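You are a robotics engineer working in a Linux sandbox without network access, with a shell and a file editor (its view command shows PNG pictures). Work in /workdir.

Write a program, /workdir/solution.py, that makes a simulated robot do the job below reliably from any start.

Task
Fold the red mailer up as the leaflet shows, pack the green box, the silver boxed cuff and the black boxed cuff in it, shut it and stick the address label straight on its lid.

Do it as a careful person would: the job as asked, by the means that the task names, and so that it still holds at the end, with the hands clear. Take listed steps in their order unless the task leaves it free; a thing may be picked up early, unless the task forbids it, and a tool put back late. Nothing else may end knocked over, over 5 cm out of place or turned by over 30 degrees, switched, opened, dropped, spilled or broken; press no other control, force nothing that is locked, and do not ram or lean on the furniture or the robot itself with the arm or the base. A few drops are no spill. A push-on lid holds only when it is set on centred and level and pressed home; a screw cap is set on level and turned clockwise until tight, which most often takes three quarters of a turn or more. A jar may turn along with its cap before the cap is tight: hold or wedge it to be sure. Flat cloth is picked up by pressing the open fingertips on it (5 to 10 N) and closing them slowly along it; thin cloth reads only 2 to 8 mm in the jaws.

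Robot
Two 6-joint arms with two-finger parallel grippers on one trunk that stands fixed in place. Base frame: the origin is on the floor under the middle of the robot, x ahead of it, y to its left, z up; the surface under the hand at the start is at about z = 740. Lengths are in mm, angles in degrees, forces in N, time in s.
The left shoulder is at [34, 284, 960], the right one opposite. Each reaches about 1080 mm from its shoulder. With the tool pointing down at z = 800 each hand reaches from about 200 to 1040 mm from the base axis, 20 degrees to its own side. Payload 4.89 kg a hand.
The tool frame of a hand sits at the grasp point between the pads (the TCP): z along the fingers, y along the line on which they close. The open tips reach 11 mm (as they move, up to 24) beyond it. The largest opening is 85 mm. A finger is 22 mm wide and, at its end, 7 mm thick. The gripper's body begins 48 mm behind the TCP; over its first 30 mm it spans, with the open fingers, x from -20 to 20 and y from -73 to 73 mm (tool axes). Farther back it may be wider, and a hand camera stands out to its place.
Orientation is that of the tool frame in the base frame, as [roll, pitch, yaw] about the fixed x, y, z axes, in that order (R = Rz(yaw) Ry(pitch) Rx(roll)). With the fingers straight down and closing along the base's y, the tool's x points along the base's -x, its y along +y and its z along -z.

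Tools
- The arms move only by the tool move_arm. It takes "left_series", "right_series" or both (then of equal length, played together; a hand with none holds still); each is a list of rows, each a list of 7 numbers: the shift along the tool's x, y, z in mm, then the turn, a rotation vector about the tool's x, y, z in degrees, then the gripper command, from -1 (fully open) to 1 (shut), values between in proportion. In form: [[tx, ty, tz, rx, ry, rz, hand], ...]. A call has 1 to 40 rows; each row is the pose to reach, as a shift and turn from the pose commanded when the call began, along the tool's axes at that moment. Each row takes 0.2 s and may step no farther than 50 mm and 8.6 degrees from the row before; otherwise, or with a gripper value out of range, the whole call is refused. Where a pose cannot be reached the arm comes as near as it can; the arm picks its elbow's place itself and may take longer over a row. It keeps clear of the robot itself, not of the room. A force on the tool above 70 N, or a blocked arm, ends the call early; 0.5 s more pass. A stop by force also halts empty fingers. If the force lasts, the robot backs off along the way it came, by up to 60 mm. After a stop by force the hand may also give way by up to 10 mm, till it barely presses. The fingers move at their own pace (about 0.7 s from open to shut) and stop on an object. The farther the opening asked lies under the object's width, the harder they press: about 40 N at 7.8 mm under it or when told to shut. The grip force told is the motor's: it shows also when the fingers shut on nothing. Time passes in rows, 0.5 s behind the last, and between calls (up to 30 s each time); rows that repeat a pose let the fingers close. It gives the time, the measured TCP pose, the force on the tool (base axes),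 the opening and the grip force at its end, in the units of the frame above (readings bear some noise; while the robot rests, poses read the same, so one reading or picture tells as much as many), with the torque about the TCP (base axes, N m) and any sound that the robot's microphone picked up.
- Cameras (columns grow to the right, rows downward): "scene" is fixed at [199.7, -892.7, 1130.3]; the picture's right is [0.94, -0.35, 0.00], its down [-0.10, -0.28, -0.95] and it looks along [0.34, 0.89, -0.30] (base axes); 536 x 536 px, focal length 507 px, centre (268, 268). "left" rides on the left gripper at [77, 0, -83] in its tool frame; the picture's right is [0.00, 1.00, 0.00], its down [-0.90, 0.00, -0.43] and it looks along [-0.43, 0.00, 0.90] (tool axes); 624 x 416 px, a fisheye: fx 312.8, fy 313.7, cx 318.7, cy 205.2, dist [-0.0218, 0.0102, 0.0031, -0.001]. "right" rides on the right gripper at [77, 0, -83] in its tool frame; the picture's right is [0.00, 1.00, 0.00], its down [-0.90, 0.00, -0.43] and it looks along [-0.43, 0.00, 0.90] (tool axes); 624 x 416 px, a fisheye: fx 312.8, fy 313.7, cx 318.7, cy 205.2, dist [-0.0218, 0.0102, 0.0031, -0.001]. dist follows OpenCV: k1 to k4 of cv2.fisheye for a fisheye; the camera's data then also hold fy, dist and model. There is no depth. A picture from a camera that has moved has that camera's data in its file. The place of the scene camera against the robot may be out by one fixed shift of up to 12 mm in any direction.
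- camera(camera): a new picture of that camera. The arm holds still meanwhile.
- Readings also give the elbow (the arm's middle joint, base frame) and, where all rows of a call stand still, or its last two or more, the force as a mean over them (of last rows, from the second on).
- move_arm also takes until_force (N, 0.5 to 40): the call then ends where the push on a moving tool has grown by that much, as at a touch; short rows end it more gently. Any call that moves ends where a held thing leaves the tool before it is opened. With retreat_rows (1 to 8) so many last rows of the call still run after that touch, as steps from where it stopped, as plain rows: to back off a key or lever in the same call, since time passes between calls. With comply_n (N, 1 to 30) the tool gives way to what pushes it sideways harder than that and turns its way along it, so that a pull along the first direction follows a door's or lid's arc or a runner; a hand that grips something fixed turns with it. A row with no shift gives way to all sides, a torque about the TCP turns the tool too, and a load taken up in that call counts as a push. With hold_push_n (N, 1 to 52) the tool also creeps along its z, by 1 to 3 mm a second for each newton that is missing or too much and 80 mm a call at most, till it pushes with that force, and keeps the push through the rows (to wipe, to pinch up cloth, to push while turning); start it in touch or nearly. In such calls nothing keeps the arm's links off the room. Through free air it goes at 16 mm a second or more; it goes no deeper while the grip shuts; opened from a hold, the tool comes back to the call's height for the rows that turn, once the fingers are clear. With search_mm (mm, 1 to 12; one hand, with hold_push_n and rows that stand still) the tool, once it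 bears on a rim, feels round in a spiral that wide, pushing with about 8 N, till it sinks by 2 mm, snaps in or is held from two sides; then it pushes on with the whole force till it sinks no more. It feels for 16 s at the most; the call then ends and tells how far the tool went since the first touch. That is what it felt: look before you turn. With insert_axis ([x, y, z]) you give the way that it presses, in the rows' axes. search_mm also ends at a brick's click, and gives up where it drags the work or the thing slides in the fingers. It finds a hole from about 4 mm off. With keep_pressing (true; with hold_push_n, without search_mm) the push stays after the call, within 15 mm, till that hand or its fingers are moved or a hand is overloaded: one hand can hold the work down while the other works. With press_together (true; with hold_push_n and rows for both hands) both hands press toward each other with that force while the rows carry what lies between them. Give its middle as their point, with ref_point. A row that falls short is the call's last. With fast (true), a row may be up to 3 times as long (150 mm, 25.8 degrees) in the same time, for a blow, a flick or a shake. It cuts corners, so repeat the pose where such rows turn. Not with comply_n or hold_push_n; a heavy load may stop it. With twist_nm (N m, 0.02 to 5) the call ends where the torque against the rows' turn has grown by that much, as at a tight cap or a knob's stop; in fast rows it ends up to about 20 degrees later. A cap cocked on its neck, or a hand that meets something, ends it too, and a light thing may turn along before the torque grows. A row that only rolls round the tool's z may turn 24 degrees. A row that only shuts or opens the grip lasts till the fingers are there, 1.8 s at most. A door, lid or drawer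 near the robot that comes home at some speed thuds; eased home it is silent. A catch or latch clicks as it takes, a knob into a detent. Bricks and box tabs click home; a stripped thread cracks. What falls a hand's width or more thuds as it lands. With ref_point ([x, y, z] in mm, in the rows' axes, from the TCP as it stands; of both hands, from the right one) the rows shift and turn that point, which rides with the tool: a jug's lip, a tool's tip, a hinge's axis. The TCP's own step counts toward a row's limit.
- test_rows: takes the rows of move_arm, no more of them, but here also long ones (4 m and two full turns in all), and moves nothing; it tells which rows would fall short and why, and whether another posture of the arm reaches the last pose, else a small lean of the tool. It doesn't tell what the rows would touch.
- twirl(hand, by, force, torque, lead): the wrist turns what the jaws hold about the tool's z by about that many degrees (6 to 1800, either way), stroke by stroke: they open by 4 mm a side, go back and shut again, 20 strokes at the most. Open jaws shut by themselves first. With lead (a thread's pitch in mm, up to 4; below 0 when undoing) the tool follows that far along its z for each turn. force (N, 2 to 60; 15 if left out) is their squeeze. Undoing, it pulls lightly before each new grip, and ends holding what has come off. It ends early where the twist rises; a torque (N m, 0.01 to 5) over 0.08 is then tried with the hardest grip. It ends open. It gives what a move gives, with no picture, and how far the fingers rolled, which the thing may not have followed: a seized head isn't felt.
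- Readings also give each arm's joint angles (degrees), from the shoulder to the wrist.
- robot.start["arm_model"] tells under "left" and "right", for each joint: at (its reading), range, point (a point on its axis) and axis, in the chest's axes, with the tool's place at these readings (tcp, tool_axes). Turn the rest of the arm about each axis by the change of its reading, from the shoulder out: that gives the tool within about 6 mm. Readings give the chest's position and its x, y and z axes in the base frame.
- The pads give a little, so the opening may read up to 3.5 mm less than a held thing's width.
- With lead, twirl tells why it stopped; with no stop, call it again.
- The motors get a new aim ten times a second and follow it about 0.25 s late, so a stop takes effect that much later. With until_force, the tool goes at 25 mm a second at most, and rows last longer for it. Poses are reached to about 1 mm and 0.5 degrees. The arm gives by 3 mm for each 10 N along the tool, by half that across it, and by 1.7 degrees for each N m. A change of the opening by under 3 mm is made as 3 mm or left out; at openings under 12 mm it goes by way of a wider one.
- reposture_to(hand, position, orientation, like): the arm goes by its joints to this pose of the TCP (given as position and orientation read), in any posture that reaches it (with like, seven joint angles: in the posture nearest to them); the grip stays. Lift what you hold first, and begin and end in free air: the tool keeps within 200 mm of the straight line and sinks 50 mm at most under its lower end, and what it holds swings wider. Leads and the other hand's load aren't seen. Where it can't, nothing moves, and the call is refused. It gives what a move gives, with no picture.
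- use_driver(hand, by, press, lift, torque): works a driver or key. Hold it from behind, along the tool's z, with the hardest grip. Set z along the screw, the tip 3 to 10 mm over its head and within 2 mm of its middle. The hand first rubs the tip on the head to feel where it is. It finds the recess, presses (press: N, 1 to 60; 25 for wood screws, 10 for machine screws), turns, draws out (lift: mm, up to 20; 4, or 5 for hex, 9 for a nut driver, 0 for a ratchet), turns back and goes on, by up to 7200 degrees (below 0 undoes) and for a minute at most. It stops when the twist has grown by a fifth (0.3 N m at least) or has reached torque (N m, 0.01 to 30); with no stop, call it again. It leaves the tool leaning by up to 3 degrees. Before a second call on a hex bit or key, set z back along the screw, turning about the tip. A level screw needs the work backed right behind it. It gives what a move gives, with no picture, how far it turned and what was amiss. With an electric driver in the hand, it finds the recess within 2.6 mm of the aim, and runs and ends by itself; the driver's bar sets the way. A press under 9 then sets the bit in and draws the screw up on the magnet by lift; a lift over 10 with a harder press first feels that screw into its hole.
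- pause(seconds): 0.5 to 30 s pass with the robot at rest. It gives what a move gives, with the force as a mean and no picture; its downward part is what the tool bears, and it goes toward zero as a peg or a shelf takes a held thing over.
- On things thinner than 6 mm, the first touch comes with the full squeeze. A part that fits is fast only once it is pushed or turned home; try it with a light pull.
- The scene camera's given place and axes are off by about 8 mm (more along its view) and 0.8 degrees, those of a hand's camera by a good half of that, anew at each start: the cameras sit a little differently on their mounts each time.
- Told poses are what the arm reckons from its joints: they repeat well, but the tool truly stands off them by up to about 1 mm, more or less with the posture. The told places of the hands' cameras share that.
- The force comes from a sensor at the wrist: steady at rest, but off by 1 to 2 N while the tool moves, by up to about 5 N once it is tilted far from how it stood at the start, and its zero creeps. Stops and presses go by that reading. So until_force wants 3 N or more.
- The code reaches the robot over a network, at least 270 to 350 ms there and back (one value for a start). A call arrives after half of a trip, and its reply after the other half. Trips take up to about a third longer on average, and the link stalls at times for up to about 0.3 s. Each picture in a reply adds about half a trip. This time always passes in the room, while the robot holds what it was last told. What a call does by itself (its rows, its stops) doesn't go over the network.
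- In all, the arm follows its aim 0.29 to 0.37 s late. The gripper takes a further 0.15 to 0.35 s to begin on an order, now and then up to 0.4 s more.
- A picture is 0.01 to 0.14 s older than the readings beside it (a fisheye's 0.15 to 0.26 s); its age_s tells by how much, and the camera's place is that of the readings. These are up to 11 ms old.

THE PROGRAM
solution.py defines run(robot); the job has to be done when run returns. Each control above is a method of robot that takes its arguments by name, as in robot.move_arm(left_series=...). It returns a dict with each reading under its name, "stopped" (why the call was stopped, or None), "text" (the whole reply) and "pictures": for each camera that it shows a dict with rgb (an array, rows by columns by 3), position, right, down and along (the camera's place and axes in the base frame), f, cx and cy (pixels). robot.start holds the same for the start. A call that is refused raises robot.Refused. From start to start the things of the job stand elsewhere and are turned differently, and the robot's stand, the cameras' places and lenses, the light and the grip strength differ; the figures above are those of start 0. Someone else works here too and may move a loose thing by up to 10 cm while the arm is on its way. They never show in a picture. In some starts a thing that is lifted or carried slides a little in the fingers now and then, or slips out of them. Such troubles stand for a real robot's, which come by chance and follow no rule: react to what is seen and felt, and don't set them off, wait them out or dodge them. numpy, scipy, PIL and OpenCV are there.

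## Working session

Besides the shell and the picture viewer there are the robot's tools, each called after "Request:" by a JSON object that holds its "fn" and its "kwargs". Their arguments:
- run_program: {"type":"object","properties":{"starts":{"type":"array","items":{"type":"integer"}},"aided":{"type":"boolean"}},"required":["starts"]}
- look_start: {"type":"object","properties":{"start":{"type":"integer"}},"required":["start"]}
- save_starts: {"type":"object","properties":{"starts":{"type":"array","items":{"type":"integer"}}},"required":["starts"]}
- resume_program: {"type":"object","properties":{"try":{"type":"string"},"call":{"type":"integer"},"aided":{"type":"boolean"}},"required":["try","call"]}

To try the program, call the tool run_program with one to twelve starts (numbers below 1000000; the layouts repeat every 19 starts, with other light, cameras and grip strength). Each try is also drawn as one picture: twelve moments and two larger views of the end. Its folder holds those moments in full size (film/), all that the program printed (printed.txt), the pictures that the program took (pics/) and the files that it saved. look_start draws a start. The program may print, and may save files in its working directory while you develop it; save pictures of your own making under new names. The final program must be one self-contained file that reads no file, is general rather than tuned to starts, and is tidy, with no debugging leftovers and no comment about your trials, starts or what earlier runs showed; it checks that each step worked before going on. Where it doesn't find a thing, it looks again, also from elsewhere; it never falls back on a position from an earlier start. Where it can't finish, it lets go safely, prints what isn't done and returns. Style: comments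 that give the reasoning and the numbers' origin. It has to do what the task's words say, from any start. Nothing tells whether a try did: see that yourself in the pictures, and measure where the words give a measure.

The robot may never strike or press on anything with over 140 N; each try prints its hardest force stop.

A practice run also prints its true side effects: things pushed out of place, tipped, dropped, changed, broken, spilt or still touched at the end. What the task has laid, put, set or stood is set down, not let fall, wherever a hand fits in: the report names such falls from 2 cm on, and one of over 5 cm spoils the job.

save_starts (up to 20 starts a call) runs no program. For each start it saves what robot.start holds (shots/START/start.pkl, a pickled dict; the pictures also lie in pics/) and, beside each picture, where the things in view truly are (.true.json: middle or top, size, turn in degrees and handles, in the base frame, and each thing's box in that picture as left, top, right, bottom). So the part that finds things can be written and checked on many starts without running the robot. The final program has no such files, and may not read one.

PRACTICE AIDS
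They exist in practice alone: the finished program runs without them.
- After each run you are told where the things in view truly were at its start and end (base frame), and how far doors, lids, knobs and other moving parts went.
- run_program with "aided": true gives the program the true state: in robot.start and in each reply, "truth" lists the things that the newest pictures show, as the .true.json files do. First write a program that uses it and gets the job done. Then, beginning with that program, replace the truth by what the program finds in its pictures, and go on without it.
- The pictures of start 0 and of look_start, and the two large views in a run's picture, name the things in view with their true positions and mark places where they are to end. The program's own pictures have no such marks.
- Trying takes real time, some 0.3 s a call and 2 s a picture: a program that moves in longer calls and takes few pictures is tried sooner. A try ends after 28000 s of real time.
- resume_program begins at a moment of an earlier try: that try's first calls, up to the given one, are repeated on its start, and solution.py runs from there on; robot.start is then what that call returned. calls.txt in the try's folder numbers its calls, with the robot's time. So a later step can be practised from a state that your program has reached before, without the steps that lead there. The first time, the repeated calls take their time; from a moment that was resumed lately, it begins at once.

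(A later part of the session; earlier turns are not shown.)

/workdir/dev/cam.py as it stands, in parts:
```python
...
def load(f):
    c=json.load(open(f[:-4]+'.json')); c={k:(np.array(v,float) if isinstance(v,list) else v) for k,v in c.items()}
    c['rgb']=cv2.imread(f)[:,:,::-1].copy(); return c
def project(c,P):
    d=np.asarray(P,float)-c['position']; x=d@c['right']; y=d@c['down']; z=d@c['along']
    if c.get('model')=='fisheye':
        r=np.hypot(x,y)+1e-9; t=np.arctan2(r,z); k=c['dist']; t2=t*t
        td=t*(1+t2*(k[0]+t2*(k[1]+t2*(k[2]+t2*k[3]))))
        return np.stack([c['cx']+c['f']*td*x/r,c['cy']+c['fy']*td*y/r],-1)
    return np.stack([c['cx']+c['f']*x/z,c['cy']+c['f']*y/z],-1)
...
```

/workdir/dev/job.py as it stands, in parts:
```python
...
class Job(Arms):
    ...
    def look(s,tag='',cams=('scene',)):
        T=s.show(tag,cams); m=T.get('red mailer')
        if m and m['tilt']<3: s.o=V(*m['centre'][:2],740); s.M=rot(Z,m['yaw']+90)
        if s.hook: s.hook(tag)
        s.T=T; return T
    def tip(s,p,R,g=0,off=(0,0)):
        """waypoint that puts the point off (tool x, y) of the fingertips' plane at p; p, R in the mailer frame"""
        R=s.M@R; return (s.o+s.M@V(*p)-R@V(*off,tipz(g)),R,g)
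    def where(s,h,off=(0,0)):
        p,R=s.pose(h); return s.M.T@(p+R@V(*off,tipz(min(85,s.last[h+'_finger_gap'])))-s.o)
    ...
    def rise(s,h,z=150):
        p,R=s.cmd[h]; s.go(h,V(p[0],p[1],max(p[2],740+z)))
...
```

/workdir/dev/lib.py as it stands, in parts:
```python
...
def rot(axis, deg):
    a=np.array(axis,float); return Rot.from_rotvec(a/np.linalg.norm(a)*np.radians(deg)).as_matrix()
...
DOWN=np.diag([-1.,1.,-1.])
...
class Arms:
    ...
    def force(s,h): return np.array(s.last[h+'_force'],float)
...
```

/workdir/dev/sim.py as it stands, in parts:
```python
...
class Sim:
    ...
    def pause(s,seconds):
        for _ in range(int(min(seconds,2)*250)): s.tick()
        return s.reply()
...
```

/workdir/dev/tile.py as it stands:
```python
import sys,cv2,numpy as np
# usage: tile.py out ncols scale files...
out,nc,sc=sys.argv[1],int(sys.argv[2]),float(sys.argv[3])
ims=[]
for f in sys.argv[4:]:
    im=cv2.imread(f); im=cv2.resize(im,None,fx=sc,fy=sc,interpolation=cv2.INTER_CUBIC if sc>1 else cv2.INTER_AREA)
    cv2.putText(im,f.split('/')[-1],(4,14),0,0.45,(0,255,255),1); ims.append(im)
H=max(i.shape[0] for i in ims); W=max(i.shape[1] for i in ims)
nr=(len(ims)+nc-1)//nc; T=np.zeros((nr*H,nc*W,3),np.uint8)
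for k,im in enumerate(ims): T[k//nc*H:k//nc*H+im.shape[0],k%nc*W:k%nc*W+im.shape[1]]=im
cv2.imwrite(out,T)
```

Request:
{"fn": "resume_program", "kwargs": {"try": "023_start0", "call": 129, "aided": true}}

```text
start 0: the program ran to its end; ended at 233 s after 26 calls; force stops 0; side effects: po mailer is still touched; picture: runs/026_start0/film.png
truly, at the start (base frame, mm): red mailer middle [531.0, -30.0, 741.0], turned -89.0 degrees; green box middle [397.0, 284.0, 751.0], turned -23.0 degrees; red mailer inside top [535.0, -30.0, 743.0], turned -89.0 degrees; boxed cuff middle [547.0, -377.0, 774.0], turned 65.0 degrees; boxed cuff middle [730.0, -280.0, 774.0], turned -57.0 degrees; address label middle [614.0, 282.0, 815.0], turned -61.0 degrees; red mailer right inner wall middle [537.0, -268.0, 741.0], turned to 0.0 degrees (shut 90.0, open 0.0); label feeder middle [643.0, 298.0, 777.0], turned -61.0 degrees; red mailer right wall top middle [536.0, -226.0, 741.0], turned to 0.0 degrees (shut 90.0, open 0.0); red mailer left back ear middle [632.0, 113.0, 741.0], turned to 0.0 degrees (shut 90.0, open 0.0); red mailer right outer wall middle [535.0, -183.0, 741.0], turned to -0.0 degrees (shut 90.0, open 0.0); red mailer left lid wing middle [738.0, 107.0, 741.0], turned to 0.0 degrees (shut 90.0, open 0.0); red mailer left wall top middle [526.0, 166.0, 741.0], turned to 0.0 degrees (shut 90.0, open 0.0); red mailer left inner wall middle [525.0, 208.0, 741.0], turned to 0.0 degrees (shut 90.0, open 0.0); red mailer right front ear middle [430.0, -173.0, 741.0], turned to -0.0 degrees (shut 90.0, open 0.0); red mailer left outer wall middle [527.0, 123.0, 741.0], turned to -0.0 degrees (shut 90.0, open 0.0)
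truly, at the end (base frame, mm): red mailer middle [544.0, -35.0, 741.0], turned -87.0 degrees; green box middle [397.0, 284.0, 751.0], turned -23.0 degrees; red mailer inside top [548.0, -34.0, 743.0], turned -87.0 degrees; boxed cuff middle [547.0, -377.0, 774.0], turned 65.0 degrees; boxed cuff middle [730.0, -280.0, 774.0], turned -57.0 degrees; address label middle [614.0, 281.0, 815.0], turned -61.0 degrees; red mailer front wall middle [478.0, -38.0, 781.0], turned to 89.8 degrees (shut 90.0, open 0.0); red mailer left inner wall middle [539.0, 90.0, 821.0], turned to 73.1 degrees (shut 90.0, open 0.0); red mailer right outer wall middle [551.0, -188.0, 742.0], turned to 0.0 degrees (shut 90.0, open 0.0); red mailer left wall top middle [537.0, 128.0, 807.0], turned to 39.4 degrees (shut 90.0, open 0.0); red mailer back wall middle [650.0, -30.0, 741.0], turned to -0.0 degrees (shut 90.0, open 0.0); red mailer right front ear middle [465.0, -172.0, 780.0], turned to -38.7 degrees (shut 90.0, open 0.0); red mailer left front ear middle [503.0, 74.0, 780.0], turned to 89.0 degrees (shut 90.0, open 0.0); red mailer left outer wall middle [538.0, 103.0, 773.0], turned to 51.6 degrees (shut 90.0, open 0.0); red mailer right back ear middle [655.0, -170.0, 742.0], turned to 0.2 degrees (shut 90.0, open 0.0); red mailer right wall top middle [553.0, -230.0, 742.0], turned to -0.0 degrees (shut 90.0, open 0.0)
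truly, parts that move: red mailer right inner wall turns from 90 (shut) to 0 (open) degrees: 0 at the start, 0 to 0 on the way, 0 at the end; red mailer right wall top turns from 90 (shut) to 0 (open) degrees: 0 at the start, 0 to 0 on the way, -0 at the end; red mailer left back ear turns from 90 (shut) to 0 (open) degrees: 0 at the start, 0 to 0.4 on the way, 0.4 at the end; red mailer right outer wall turns from 90 (shut) to 0 (open) degrees: -0 at the start, -0 to -0 on the way, 0 at the end; red mailer left lid wing turns from 90 (shut) to 0 (open) degrees: 0 at the start, 0 to 0 on the way, 0 at the end; red mailer left wall top turns from 90 (shut) to 0 (open) degrees: 0 at the start, 0 to 70.6 on the way, 39.4 at the end; red mailer left inner wall turns from 90 (shut) to 0 (open) degrees: 0 at the start, 0 to 123.7 on the way, 73.1 at the end; red mailer right front ear turns from 90 (shut) to 0 (open) degrees: -0 at the start, -38.7 to -0 on the way, -38.7 at the end
start | ([544.0, -35.0, 741.0], -87.0, 0) fw=90 lfe=90 liw=123 low=90 lwt=57 rfe=-39 | F [-1.8  6.5  3.8] [-2.6 -5.3 19.6]
[] [ 15.3 107.9  31.6] [0.12, 0.0, 0.04]
z 30 | ([544.0, -35.0, 741.0], -87.0, 0) fw=90 lfe=90 liw=123 low=90 lwt=51 rfe=-39 | F [0.2 1.7 4.6] [-1.7 -3.9 19.6]
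[] [ 15.1 108.1  27.9] [0.02, -0.02, -0.03]
z 26 | ([544.0, -35.0, 741.0], -87.0, 0) fw=90 lfe=90 liw=123 low=90 lwt=52 rfe=-39 | F [0.8 3.  3.8] [-1.8 -4.2 20. ]
[] [ 14.8 108.   26.5] [0.09, 0.15, 0.02]
z 22 | ([544.0, -35.0, 741.0], -87.0, 0) fw=90 lfe=90 liw=122 low=90 lwt=53 rfe=-39 | F [-2.1  4.3 10.9] [-1.6 -4.3 19.2]
[] [ 14.9 107.8  25.7] [0.21, 0.31, 0.09]
z 19 | ([544.0, -35.0, 741.0], -87.0, 0) fw=90 lfe=90 liw=116 low=90 lwt=59 rfe=-39 | F [-2.8  4.6 16.9] [-1.2 -4.1 19. ]
[] [ 14.9 108.1  24.2] [0.28, 0.44, 0.2]
z 16 | ([544.0, -35.0, 741.0], -87.0, 0) fw=90 lfe=90 liw=105 low=90 lwt=70 rfe=-39 | F [-1.3  2.5 20.7] [-1. -4. 19.]
[] [ 15. 108.  24.] [0.21, 0.61, 0.11]
z 13 | ([544.0, -35.0, 741.0], -87.0, 0) fw=90 lfe=90 liw=105 low=90 lwt=70 rfe=-39 | F [-3.8  6.6 28.2] [-1.1 -4.  20.7]
[] [ 15.  108.   23.9] [0.21, 0.69, 0.1]
z 10 | ([544.0, -35.0, 741.0], -87.0, 0) fw=90 lfe=90 liw=105 low=90 lwt=70 rfe=-39 | F [-4.3  6.9 32.7] [-1.  -4.4 20.9]
[] [ 14.9 107.8  23.7] [0.2, 0.87, 0.07]
z 7 | ([544.0, -35.0, 741.0], -87.0, 0) fw=90 lfe=90 liw=105 low=90 lwt=70 rfe=-39 | F [-4.9  7.9 39.6] [-1.  -4.4 20.6]
[]
shut | ([544.0, -35.0, 741.0], -87.0, 0) fw=90 lfe=90 liw=110 low=90 lwt=71 rfe=-39 | F [-5.2 11.8 39.5] [-0.8 -4.7 20.4]
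[]
open | ([544.0, -35.0, 741.0], -87.0, 0) fw=90 lfe=90 liw=109 low=90 lwt=70 rfe=-39 | F [ 0.5 -0.3  3.1] [-1.9 -3.9 19.6]
end | ([544.0, -35.0, 741.0], -87.0, 0) fw=90 lfe=89 liw=73 low=52 lwt=39 rfe=-39 | F [-0.5 -0.6  0.3] [-1.9 -4.  19.5]
```

```bash
cd /workdir; python dev/tile.py tmp/a.png 2 1.3 $(ls runs/026_start0/pics/*_left.png | tail -4)
```

```text
(no output)
```

View /workdir/tmp/a.png

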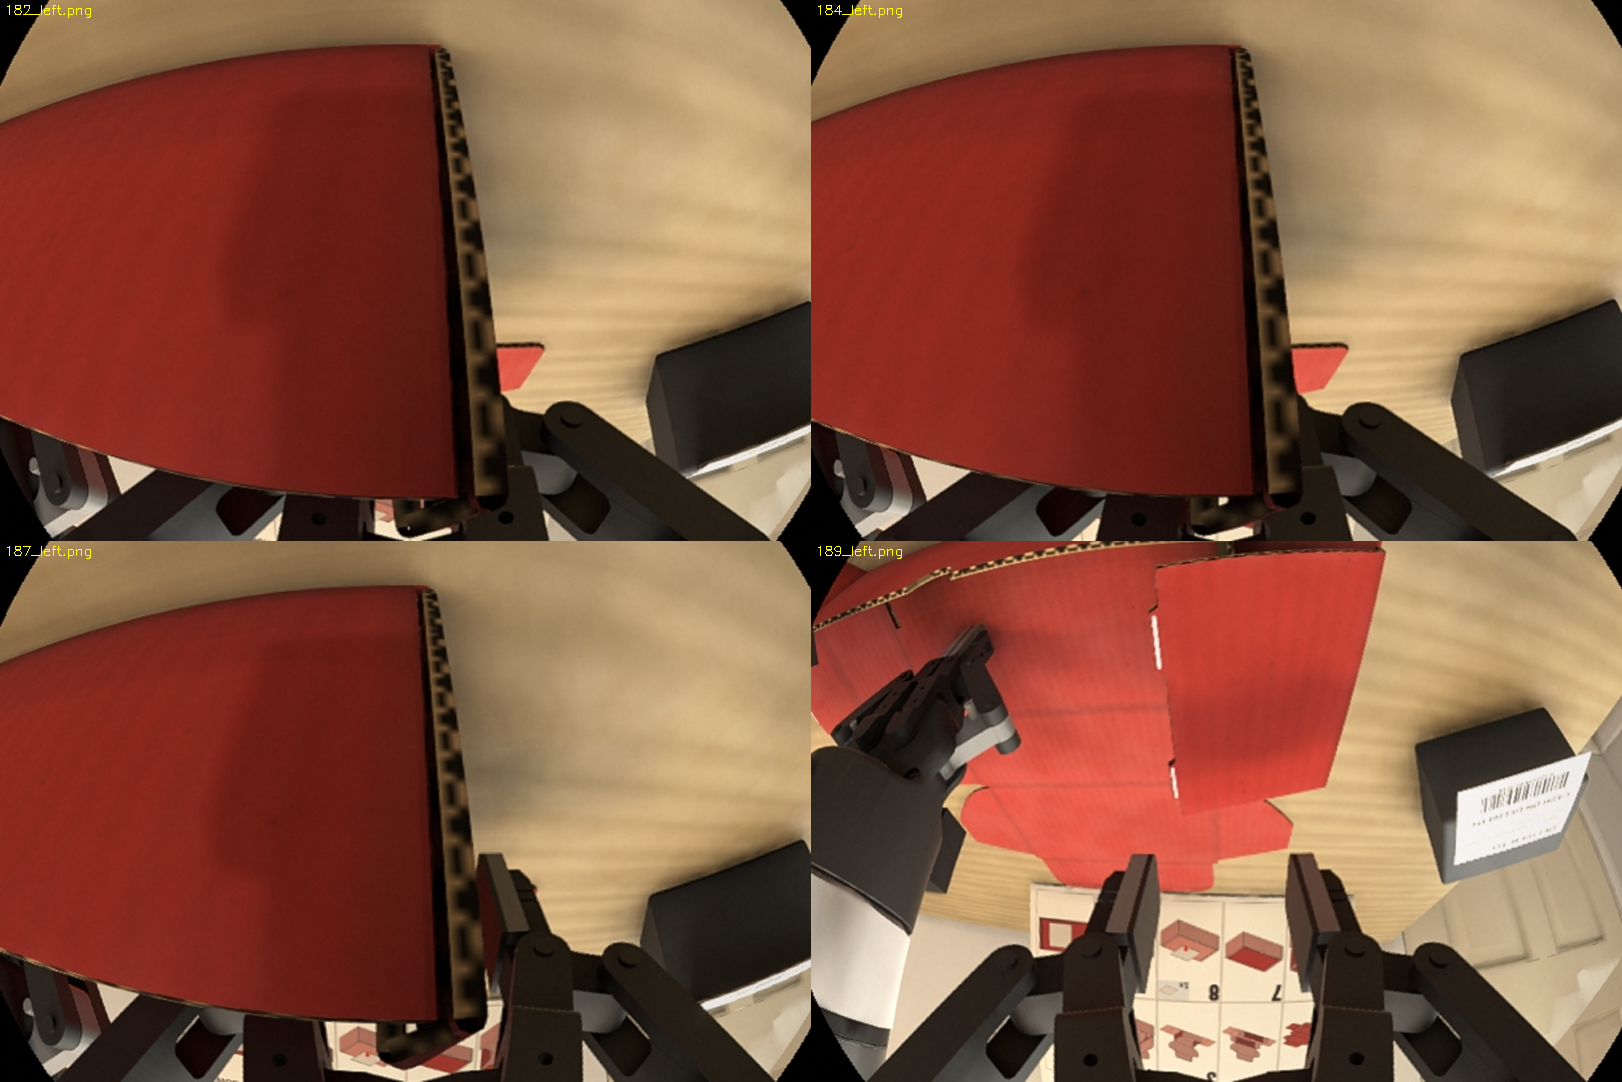

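```bash
cd /workdir; tail -7 runs/026_start0/calls.txt; cat > tmp/e.py <<'E'
def say(r):
    return [l for l in r['text'].split('\n') if not any(l.startswith(k) for k in ('left_','right_','chest','time','left joints','right joints'))]
def run(robot,J=None):
    J=J or Job(robot); C=('left',); J.look('start',C); J.gap['left']=40
    print(J.where('left'))
    for t in (30,32,34,36,38,40):
        r=J.run('left',[J.tip((15,109.5,12),rot(Y,-t)@DOWN,40)]); print(say(r),J.where('left'),J.last['left_ft_torque']); J.look(f't {t}',C)
        if J.force('left')[2]>35: break
    p,R=J.cmd['left']
    for dz in (4,8,12,16,20,25,35):
        r=J.run('left',[(p+Z*dz,R,40)]); print(say(r),J.where('left')); J.look(f'up {dz}',C)
    J.rise('left',170); J.look('end',('left','scene'))
E
cat dev/lib.py dev/job.py tmp/e.py > solution.py
```

```text
149 226.8 s move_arm
150 227.2 s camera
151 229.9 s move_arm
152 230.2 s camera
153 232.2 s move_arm
154 232.5 s camera
155 233.0 s camera
```

Request:
{"fn": "resume_program", "kwargs": {"try": "026_start0", "call": 152, "aided": true}}

```text
start 0: the program crashed; ended at 232 s after 2 calls; force stops 1, the hardest at 74 N; side effects: po mailer is still touched; po mailer left roll is still touched; picture: runs/027_start0/film.png
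truly, at the start (base frame, mm): red mailer middle [531.0, -30.0, 741.0], turned -89.0 degrees; green box middle [397.0, 284.0, 751.0], turned -23.0 degrees; red mailer inside top [535.0, -30.0, 743.0], turned -89.0 degrees; boxed cuff middle [547.0, -377.0, 774.0], turned 65.0 degrees; boxed cuff middle [730.0, -280.0, 774.0], turned -57.0 degrees; address label middle [614.0, 282.0, 815.0], turned -61.0 degrees; red mailer right inner wall middle [537.0, -268.0, 741.0], turned to 0.0 degrees (shut 90.0, open 0.0); label feeder middle [643.0, 298.0, 777.0], turned -61.0 degrees; red mailer right wall top middle [536.0, -226.0, 741.0], turned to 0.0 degrees (shut 90.0, open 0.0); red mailer left back ear middle [632.0, 113.0, 741.0], turned to 0.0 degrees (shut 90.0, open 0.0); red mailer right outer wall middle [535.0, -183.0, 741.0], turned to -0.0 degrees (shut 90.0, open 0.0); red mailer left lid wing middle [738.0, 107.0, 741.0], turned to 0.0 degrees (shut 90.0, open 0.0); red mailer left wall top middle [526.0, 166.0, 741.0], turned to 0.0 degrees (shut 90.0, open 0.0); red mailer left inner wall middle [525.0, 208.0, 741.0], turned to 0.0 degrees (shut 90.0, open 0.0); red mailer right front ear middle [430.0, -173.0, 741.0], turned to -0.0 degrees (shut 90.0, open 0.0); red mailer left outer wall middle [527.0, 123.0, 741.0], turned to -0.0 degrees (shut 90.0, open 0.0)
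truly, at the end (base frame, mm): red mailer middle [545.0, -35.0, 741.0], turned -87.0 degrees; green box middle [397.0, 284.0, 751.0], turned -23.0 degrees; red mailer inside top [549.0, -35.0, 743.0], turned -87.0 degrees; boxed cuff middle [547.0, -377.0, 774.0], turned 65.0 degrees; boxed cuff middle [730.0, -280.0, 774.0], turned -57.0 degrees; address label middle [614.0, 281.0, 815.0], turned -61.0 degrees; red mailer left inner wall middle [540.0, 71.0, 781.0], turned to 86.3 degrees (shut 90.0, open 0.0); red mailer left outer wall middle [540.0, 79.0, 781.0], turned to 89.8 degrees (shut 90.0, open 0.0); red mailer left wall top middle [540.0, 75.0, 820.0], turned to 93.2 degrees (shut 90.0, open 0.0); red mailer left front ear middle [503.0, 74.0, 780.0], turned to 89.6 degrees (shut 90.0, open 0.0); red mailer front wall middle [478.0, -38.0, 781.0], turned to 89.8 degrees (shut 90.0, open 0.0); red mailer right outer wall middle [552.0, -188.0, 742.0], turned to 0.0 degrees (shut 90.0, open 0.0); red mailer left back ear middle [643.0, 110.0, 742.0], turned to 0.4 degrees (shut 90.0, open 0.0); red mailer back wall middle [651.0, -30.0, 742.0], turned to 0.0 degrees (shut 90.0, open 0.0); red mailer right front ear middle [465.0, -172.0, 780.0], turned to -38.7 degrees (shut 90.0, open 0.0); red mailer right back ear middle [656.0, -170.0, 742.0], turned to 0.2 degrees (shut 90.0, open 0.0)
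truly, parts that move: red mailer right inner wall turns from 90 (shut) to 0 (open) degrees: 0 at the start, 0 to 0 on the way, 0 at the end; red mailer right wall top turns from 90 (shut) to 0 (open) degrees: 0 at the start, 0 to 0 on the way, 0 at the end; red mailer left back ear turns from 90 (shut) to 0 (open) degrees: 0 at the start, 0 to 0.4 on the way, 0.4 at the end; red mailer right outer wall turns from 90 (shut) to 0 (open) degrees: -0 at the start, -0 to -0 on the way, 0 at the end; red mailer left lid wing turns from 90 (shut) to 0 (open) degrees: 0 at the start, 0 to 0 on the way, 0 at the end; red mailer left wall top turns from 90 (shut) to 0 (open) degrees: 0 at the start, 0 to 93.2 on the way, 93.2 at the end; red mailer left inner wall turns from 90 (shut) to 0 (open) degrees: 0 at the start, 0 to 123.7 on the way, 86.3 at the end; red mailer right front ear turns from 90 (shut) to 0 (open) degrees: -0 at the start, -38.7 to -0 on the way, -38.7 at the end
start | ([544.0, -35.0, 741.0], -87.0, 0) fw=90 lfe=90 liw=109 low=90 lwt=70 rfe=-39 | F [ 0.6 -0.2  2.8] [-2.  -4.1 19.5]
[ 13.7 110.4  26. ]
Traceback (most recent call last):
  File "solution.py", line 170, in run
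    r=J.run('left',[J.tip((15,109.5,12),rot(Y,-t)@DOWN,40)]); print(say(r),J.where('left'),J.last['left_ft_torque']); J.look(f't {t}',C)
  File "solution.py", line 78, in run
    def run(s,h,ws,**kw): return s.play(**{h:ws},**kw)
                                 ~~~~~~^^^^^^^^^^^^^^^
  File "solution.py", line 47, in play
    if 'as much as was asked' not in s.last['stopped']: raise RuntimeError(s.last['stopped'])
                                                        ^^^^^^^^^^^^^^^^^^^^^^^^^^^^^^^^^^^^^
RuntimeError: stopped in row 1 (left hand): the force on the tool passed its limit at 74 N (the readings are from after the stop); the commanded pose is now the measured one
```

```bash
cd /workdir; cat > tmp/e.py <<'E'
def say(r):
    return [l for l in r['text'].split('\n') if not any(l.startswith(k) for k in ('left_','right_','chest','time','left joints','right joints'))]
def run(robot,J=None):
    J=J or Job(robot); C=('left',); J.look('start',C); J.gap['left']=40
    p,R=J.cmd['left']
    for dz in range(2,24,2):
        r=J.run('left',[(p-Z*dz,R,40)]); print(say(r),J.where('left'),J.last['left_ft_torque']); T=J.look(f'dz {dz}',C)
        if J.force('left')[2]>58 or T['left wall top']['now']>88: break
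    r=J.run('left',[(p+Z*10,R,40)]); print(say(r),J.where('left')); J.look(f'up',C)
    J.rise('left',170); J.look('end',('left','scene'))
    J.rise('right',170); robot.pause(seconds=10); J.look('end',('left','scene'))
E
cat dev/lib.py dev/job.py tmp/e.py > solution.py
```

```text
(no output)
```

Request:
{"fn": "resume_program", "kwargs": {"try": "026_start0", "call": 152, "aided": true}}

```text
start 0: the program ran to its end; ended at 250 s after 12 calls; force stops 0; side effects: none; picture: runs/028_start0/film.png
truly, at the start (base frame, mm): red mailer middle [531.0, -30.0, 741.0], turned -89.0 degrees; green box middle [397.0, 284.0, 751.0], turned -23.0 degrees; red mailer inside top [535.0, -30.0, 743.0], turned -89.0 degrees; boxed cuff middle [547.0, -377.0, 774.0], turned 65.0 degrees; boxed cuff middle [730.0, -280.0, 774.0], turned -57.0 degrees; address label middle [614.0, 282.0, 815.0], turned -61.0 degrees; red mailer right inner wall middle [537.0, -268.0, 741.0], turned to 0.0 degrees (shut 90.0, open 0.0); label feeder middle [643.0, 298.0, 777.0], turned -61.0 degrees; red mailer right wall top middle [536.0, -226.0, 741.0], turned to 0.0 degrees (shut 90.0, open 0.0); red mailer left back ear middle [632.0, 113.0, 741.0], turned to 0.0 degrees (shut 90.0, open 0.0); red mailer right outer wall middle [535.0, -183.0, 741.0], turned to -0.0 degrees (shut 90.0, open 0.0); red mailer left lid wing middle [738.0, 107.0, 741.0], turned to 0.0 degrees (shut 90.0, open 0.0); red mailer left wall top middle [526.0, 166.0, 741.0], turned to 0.0 degrees (shut 90.0, open 0.0); red mailer left inner wall middle [525.0, 208.0, 741.0], turned to 0.0 degrees (shut 90.0, open 0.0); red mailer right front ear middle [430.0, -173.0, 741.0],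 turned to -0.0 degrees (shut 90.0, open 0.0); red mailer left outer wall middle [527.0, 123.0, 741.0], turned to -0.0 degrees (shut 90.0, open 0.0)
truly, at the end (base frame, mm): red mailer middle [544.0, -35.0, 741.0], turned -87.0 degrees; green box middle [397.0, 284.0, 751.0], turned -23.0 degrees; red mailer inside top [548.0, -35.0, 743.0], turned -87.0 degrees; boxed cuff middle [547.0, -377.0, 774.0], turned 65.0 degrees; boxed cuff middle [730.0, -280.0, 774.0], turned -57.0 degrees; address label middle [614.0, 281.0, 815.0], turned -61.0 degrees; red mailer left wall top middle [539.0, 75.0, 820.0], turned to 91.4 degrees (shut 90.0, open 0.0); red mailer left inner wall middle [539.0, 72.0, 781.0], turned to 88.1 degrees (shut 90.0, open 0.0); red mailer left outer wall middle [539.0, 79.0, 781.0], turned to 89.7 degrees (shut 90.0, open 0.0); red mailer left front ear middle [503.0, 74.0, 780.0], turned to 89.6 degrees (shut 90.0, open 0.0); red mailer front wall middle [478.0, -38.0, 781.0], turned to 89.8 degrees (shut 90.0, open 0.0); red mailer right front ear middle [465.0, -172.0, 780.0], turned to -38.7 degrees (shut 90.0, open 0.0); red mailer left back ear middle [642.0, 110.0, 742.0], turned to 0.4 degrees (shut 90.0, open 0.0); red mailer right outer wall middle [551.0, -188.0, 742.0], turned to 0.0 degrees (shut 90.0, open 0.0); red mailer back wall middle [650.0, -30.0, 742.0], turned to 0.0 degrees (shut 90.0, open 0.0); red mailer right back ear middle [655.0, -170.0, 742.0], turned to 0.2 degrees (shut 90.0, open 0.0)
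truly, parts that move: red mailer right inner wall turns from 90 (shut) to 0 (open) degrees: 0 at the start, 0 to 0 on the way, 0 at the end; red mailer right wall top turns from 90 (shut) to 0 (open) degrees: 0 at the start, 0 to 0 on the way, -0 at the end; red mailer left back ear turns from 90 (shut) to 0 (open) degrees: 0 at the start, 0 to 0.4 on the way, 0.4 at the end; red mailer right outer wall turns from 90 (shut) to 0 (open) degrees: -0 at the start, -0 to -0 on the way, 0 at the end; red mailer left lid wing turns from 90 (shut) to 0 (open) degrees: 0 at the start, 0 to 0 on the way, 0 at the end; red mailer left wall top turns from 90 (shut) to 0 (open) degrees: 0 at the start, 0 to 92.2 on the way, 91.4 at the end; red mailer left inner wall turns from 90 (shut) to 0 (open) degrees: 0 at the start, 0 to 109.3 on the way, 88.1 at the end; red mailer right front ear turns from 90 (shut) to 0 (open) degrees: -0 at the start, -38.7 to -0 on the way, -38.7 at the end
start | ([544.0, -35.0, 741.0], -87.0, 0) fw=90 lfe=90 liw=109 low=90 lwt=70 rfe=-39 | F [ 0.6 -0.2  2.8] [-2.  -4.1 19.5]
['heard: click, click'] [ 13.6 107.1  23.1] [-0.13, 1.26, 0.11]
dz 2 | ([544.0, -35.0, 741.0], -87.0, 0) fw=90 lfe=90 liw=88 low=90 lwt=92 rfe=-39 | F [-0.2  5.  40.8] [-0.2 -3.5 18.3]
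[] [ 13.9 107.3  23.6]
up | ([544.0, -35.0, 741.0], -87.0, 0) fw=90 lfe=90 liw=88 low=90 lwt=92 rfe=-39 | F [ 2.6  0.8 14. ] [-1.8 -4.1 19.4]
end | ([544.0, -35.0, 741.0], -87.0, 0) fw=90 lfe=90 liw=88 low=90 lwt=91 rfe=-39 | F [ 0.2 -0.3  0.6] [-1.6 -4.6 19.1]
end | ([544.0, -35.0, 741.0], -87.0, 0) fw=90 lfe=90 liw=88 low=90 lwt=91 rfe=-39 | F [-0.4 -0.7  0.6] [-0.2  0.3 -0.4]
```

```bash
cd /workdir; cat > tmp/t.py <<'E'
import sys; sys.path.insert(0,'dev')
from cam import *
ims=[]
for k in (0,1,2,3,5,8):
    c=load(f'shots/{k}/pics/000_scene.png'); im=c['rgb'][:,:,::-1].copy()
    for z,col in ((797,(0,255,255)),):
        for x in (100,150):
            P=np.array([[x,y,z] for y in np.linspace(-500,550,22)]); uv=project(c,P)
            for u in uv: cv2.circle(im,tuple(np.clip(u,-999,999).astype(int)),1,col if x==100 else (0,255,0),-1)
    cv2.putText(im,f'{k} {c["position"].round()}',(5,15),0,.5,(0,0,255),1); ims.append(im)
cv2.imwrite('tmp/a.png',np.vstack([np.hstack(ims[:3]),np.hstack(ims[3:])]))
E
python tmp/t.py
```

```text
(no output)
```

View /workdir/tmp/a.png

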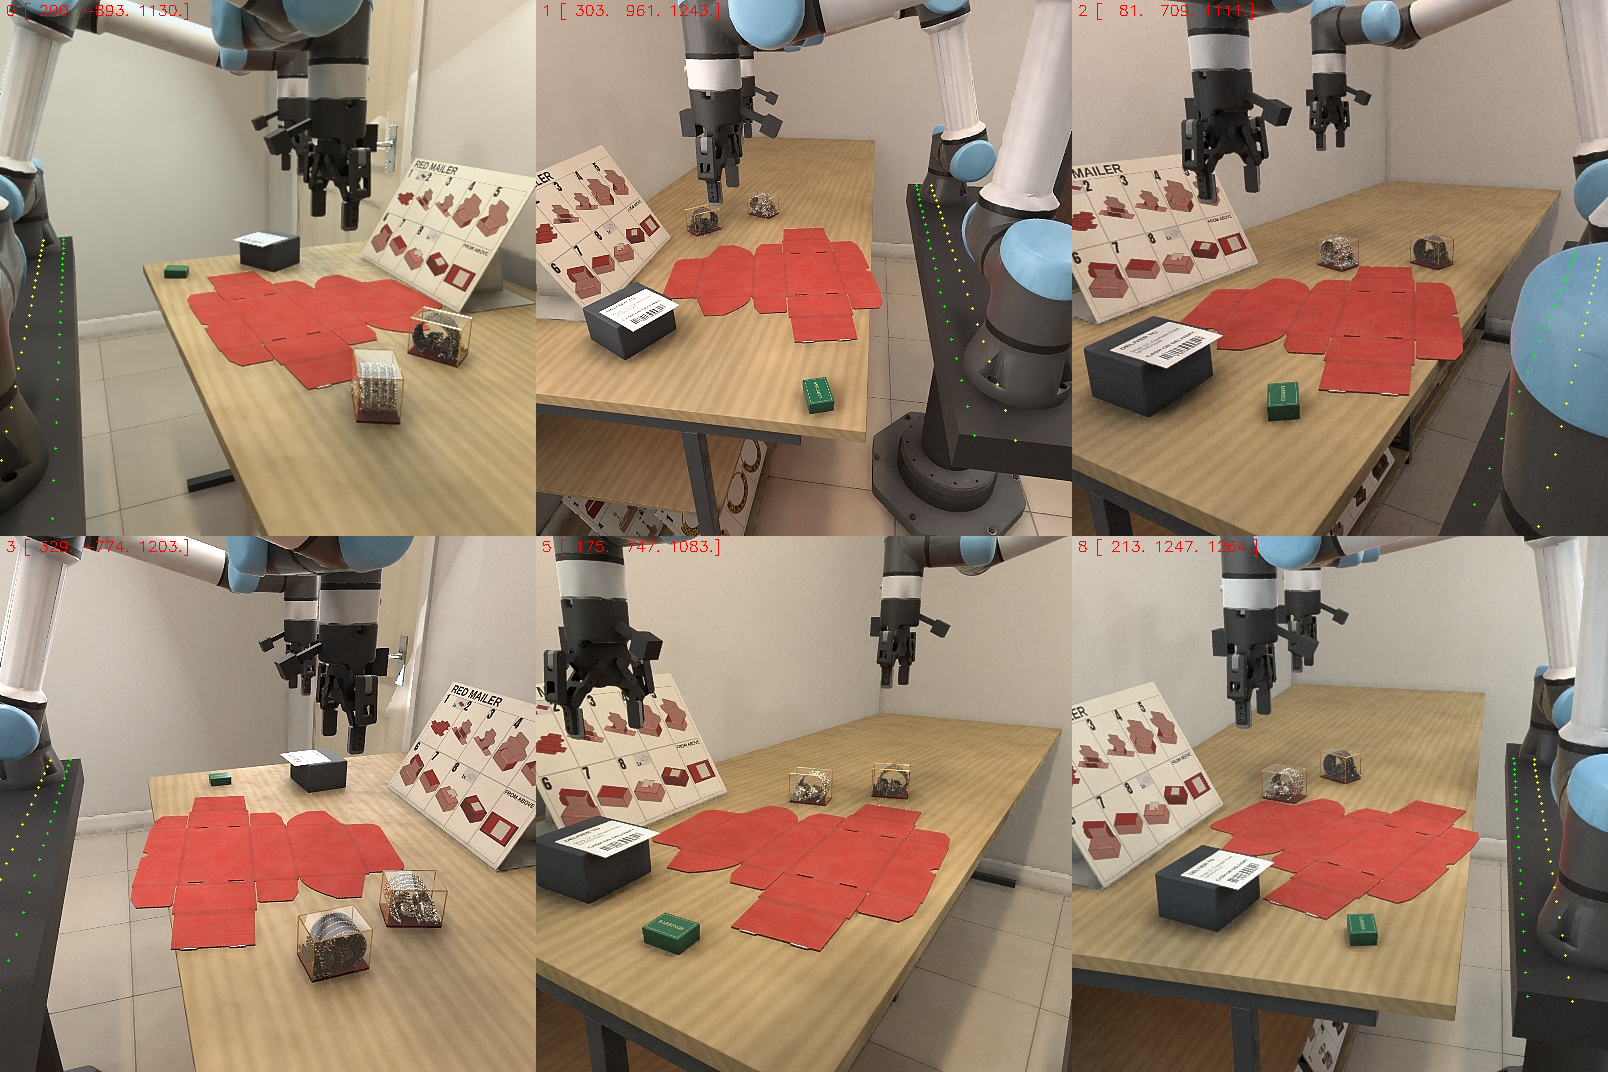

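```bash
cd /workdir; cat dev/top.py; python - <<'E'
import json,glob,numpy as np
for k in range(19):
    T={}
    for fn in glob.glob(f'shots/{k}/pics/*.true.json'):
        for t in json.load(open(fn))['things']: T[t['name']+(str(t['centre'][:2]) if 'cuff' in t['name'] else '')]=t
    m=T['red mailer']; a=np.radians(m['yaw']+90); R=np.array([[np.cos(a),np.sin(a)],[-np.sin(a),np.cos(a)]])
    f=lambda t:tuple(int(v) for v in (*(R@(np.array(t['centre'][:2])-m['centre'][:2])),(t['yaw']-m['yaw']-90+90)%180-90))
    print(k,m['centre'][:2],m['yaw']+90,'feeder',f(T['label feeder']),'green',f(T['green box']),'cuffs',[f(t) for n,t in T.items() if 'cuff' in n], 'lab yaw',T['address label']['yaw'])
E
```

```text
import sys; sys.path.insert(0,'dev')
from cam import *
import glob
ims=[]
for s in range(19):
    c=load(f'shots/{s}/pics/000_scene.png')
    im=rectify(c,(0,0,740),(0,-1,0),(-1,0,0),(-650,650),(-1150,-50),4.)[:,:,::-1].copy()
    T={}
    for f in glob.glob(f'shots/{s}/pics/*.true.json'):
        for t in json.load(open(f))['things']:
            T[t['name']+(str(t['centre'][:2]) if 'cuff' in t['name'] else '')]=t
    px=lambda p:np.array([(650-p[1])/4,(1150-p[0])/4])
    for k,t in T.items():
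        if 'size' in t and 'centre' in t:
            a=np.radians(t['yaw']); u=np.array([np.cos(a),np.sin(a)])*t['size'][0]/2; v=np.array([-np.sin(a),np.cos(a)])*t['size'][1]/2
            o=np.array(t['centre'][:2]); cv2.polylines(im,[np.array([px(o+i*u+j*v) for i,j in((1,1),(1,-1),(-1,-1),(-1,1))]).round().astype(np.int32)],True,(0,255,0),1)
    for x in (200,300): cv2.line(im,tuple(px((x,650)).astype(int)),tuple(px((x,-650)).astype(int)),(255,255,0),1)
    cv2.putText(im,str(s),(4,14),0,.5,(0,255,255),2); ims.append(im)
ims.append(ims[0]*0)
cv2.imwrite('tmp/a.png',np.vstack([np.hstack(ims[i*5:i*5+5]) for i in range(4)]))
0 [531.0, -30.0] 1.0 feeder (117, 325, -62) green (-128, 316, -24) cuffs [(9, -347, 64), (194, -253, -58)] lab yaw -61.0
1 [424.0, 39.0] 13.0 feeder (368, 227, 50) green (32, 427, -83) cuffs [(122, -413, -35), (300, -291, 36)] lab yaw -117.0
2 [436.0, -102.0] 20.0 feeder (285, 290, 69) green (97, 322, -76) cuffs [(114, -282, -37), (-106, -312, -40)] lab yaw -91.0
3 [439.0, 45.0] -12.0 feeder (252, 356, -74) green (-2, 375, 10) cuffs [(306, -225, -5), (166, -316, 13)] lab yaw -86.0
4 [432.0, 6.0] 14.0 feeder (333, 312, 58) green (95, 374, 62) cuffs [(112, -240, -28), (143, -385, -41)] lab yaw -108.0
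5 [513.0, 19.0] 6.0 feeder (310, 248, 86) green (109, 331, -3) cuffs [(182, -250, 8), (35, -374, 13)] lab yaw -88.0
6 [340.0, 24.0] -11.0 feeder (184, 380, -70) green (-62, 417, 49) cuffs [(396, -48, 89), (249, -246, 76)] lab yaw -81.0
7 [484.0, 76.0] 5.0 feeder (183, 315, -74) green (-8, 387, 64) cuffs [(90, -343, 46), (239, -378, 51)] lab yaw -69.0
8 [398.0, 69.0] -20.0 feeder (108, 340, -83) green (-130, 285, -54) cuffs [(321, -134, 6), (292, -325, -10)] lab yaw -103.0
9 [384.0, -27.0] -5.0 feeder (168, 312, -67) green (-110, 341, 26) cuffs [(217, -341, 20), (-34, -357, 34)] lab yaw -72.0
10 [361.0, 38.0] 4.0 feeder (280, 286, 79) green (95, 352, 21) cuffs [(296, -285, -79), (18, -358, -80)] lab yaw -97.0
11 [437.0, -4.0] -11.0 feeder (229, 323, -63) green (-103, 319, -17) cuffs [(211, -255, 13), (320, -188, -2)] lab yaw -74.0
12 [475.0, 83.0] 21.0 feeder (341, 202, 75) green (154, 379, -14) cuffs [(146, -298, 75), (-44, -328, 4)] lab yaw -84.0
13 [465.0, 92.0] -9.0 feeder (161, 303, 80) green (-108, 310, 74) cuffs [(181, -213, 0), (390, -271, -88)] lab yaw -109.0
14 [434.0, 114.0] -11.0 feeder (169, 312, -68) green (-145, 233, -60) cuffs [(189, -252, -42), (175, -409, 55)] lab yaw -79.0
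15 [425.0, 14.0] 10.0 feeder (297, 225, -79) green (53, 362, -82) cuffs [(183, -472, 86), (240, -288, 50)] lab yaw -69.0
16 [520.0, 25.0] 6.0 feeder (285, 265, 48) green (57, 364, -68) cuffs [(274, -327, -87), (50, -382, -75)] lab yaw -126.0
17 [439.0, 121.0] 16.0 feeder (321, 193, 84) green (123, 336, 72) cuffs [(103, -320, -74), (45, -424, -11)] lab yaw -80.0
18 [345.0, -6.0] -11.0 feeder (170, 357, -77) green (-78, 352, -18) cuffs [(89, -304, 40), (343, -183, 67)] lab yaw -88.0
```

```bash
cd /workdir; python dev/top.py
```

```text
(no output)
```

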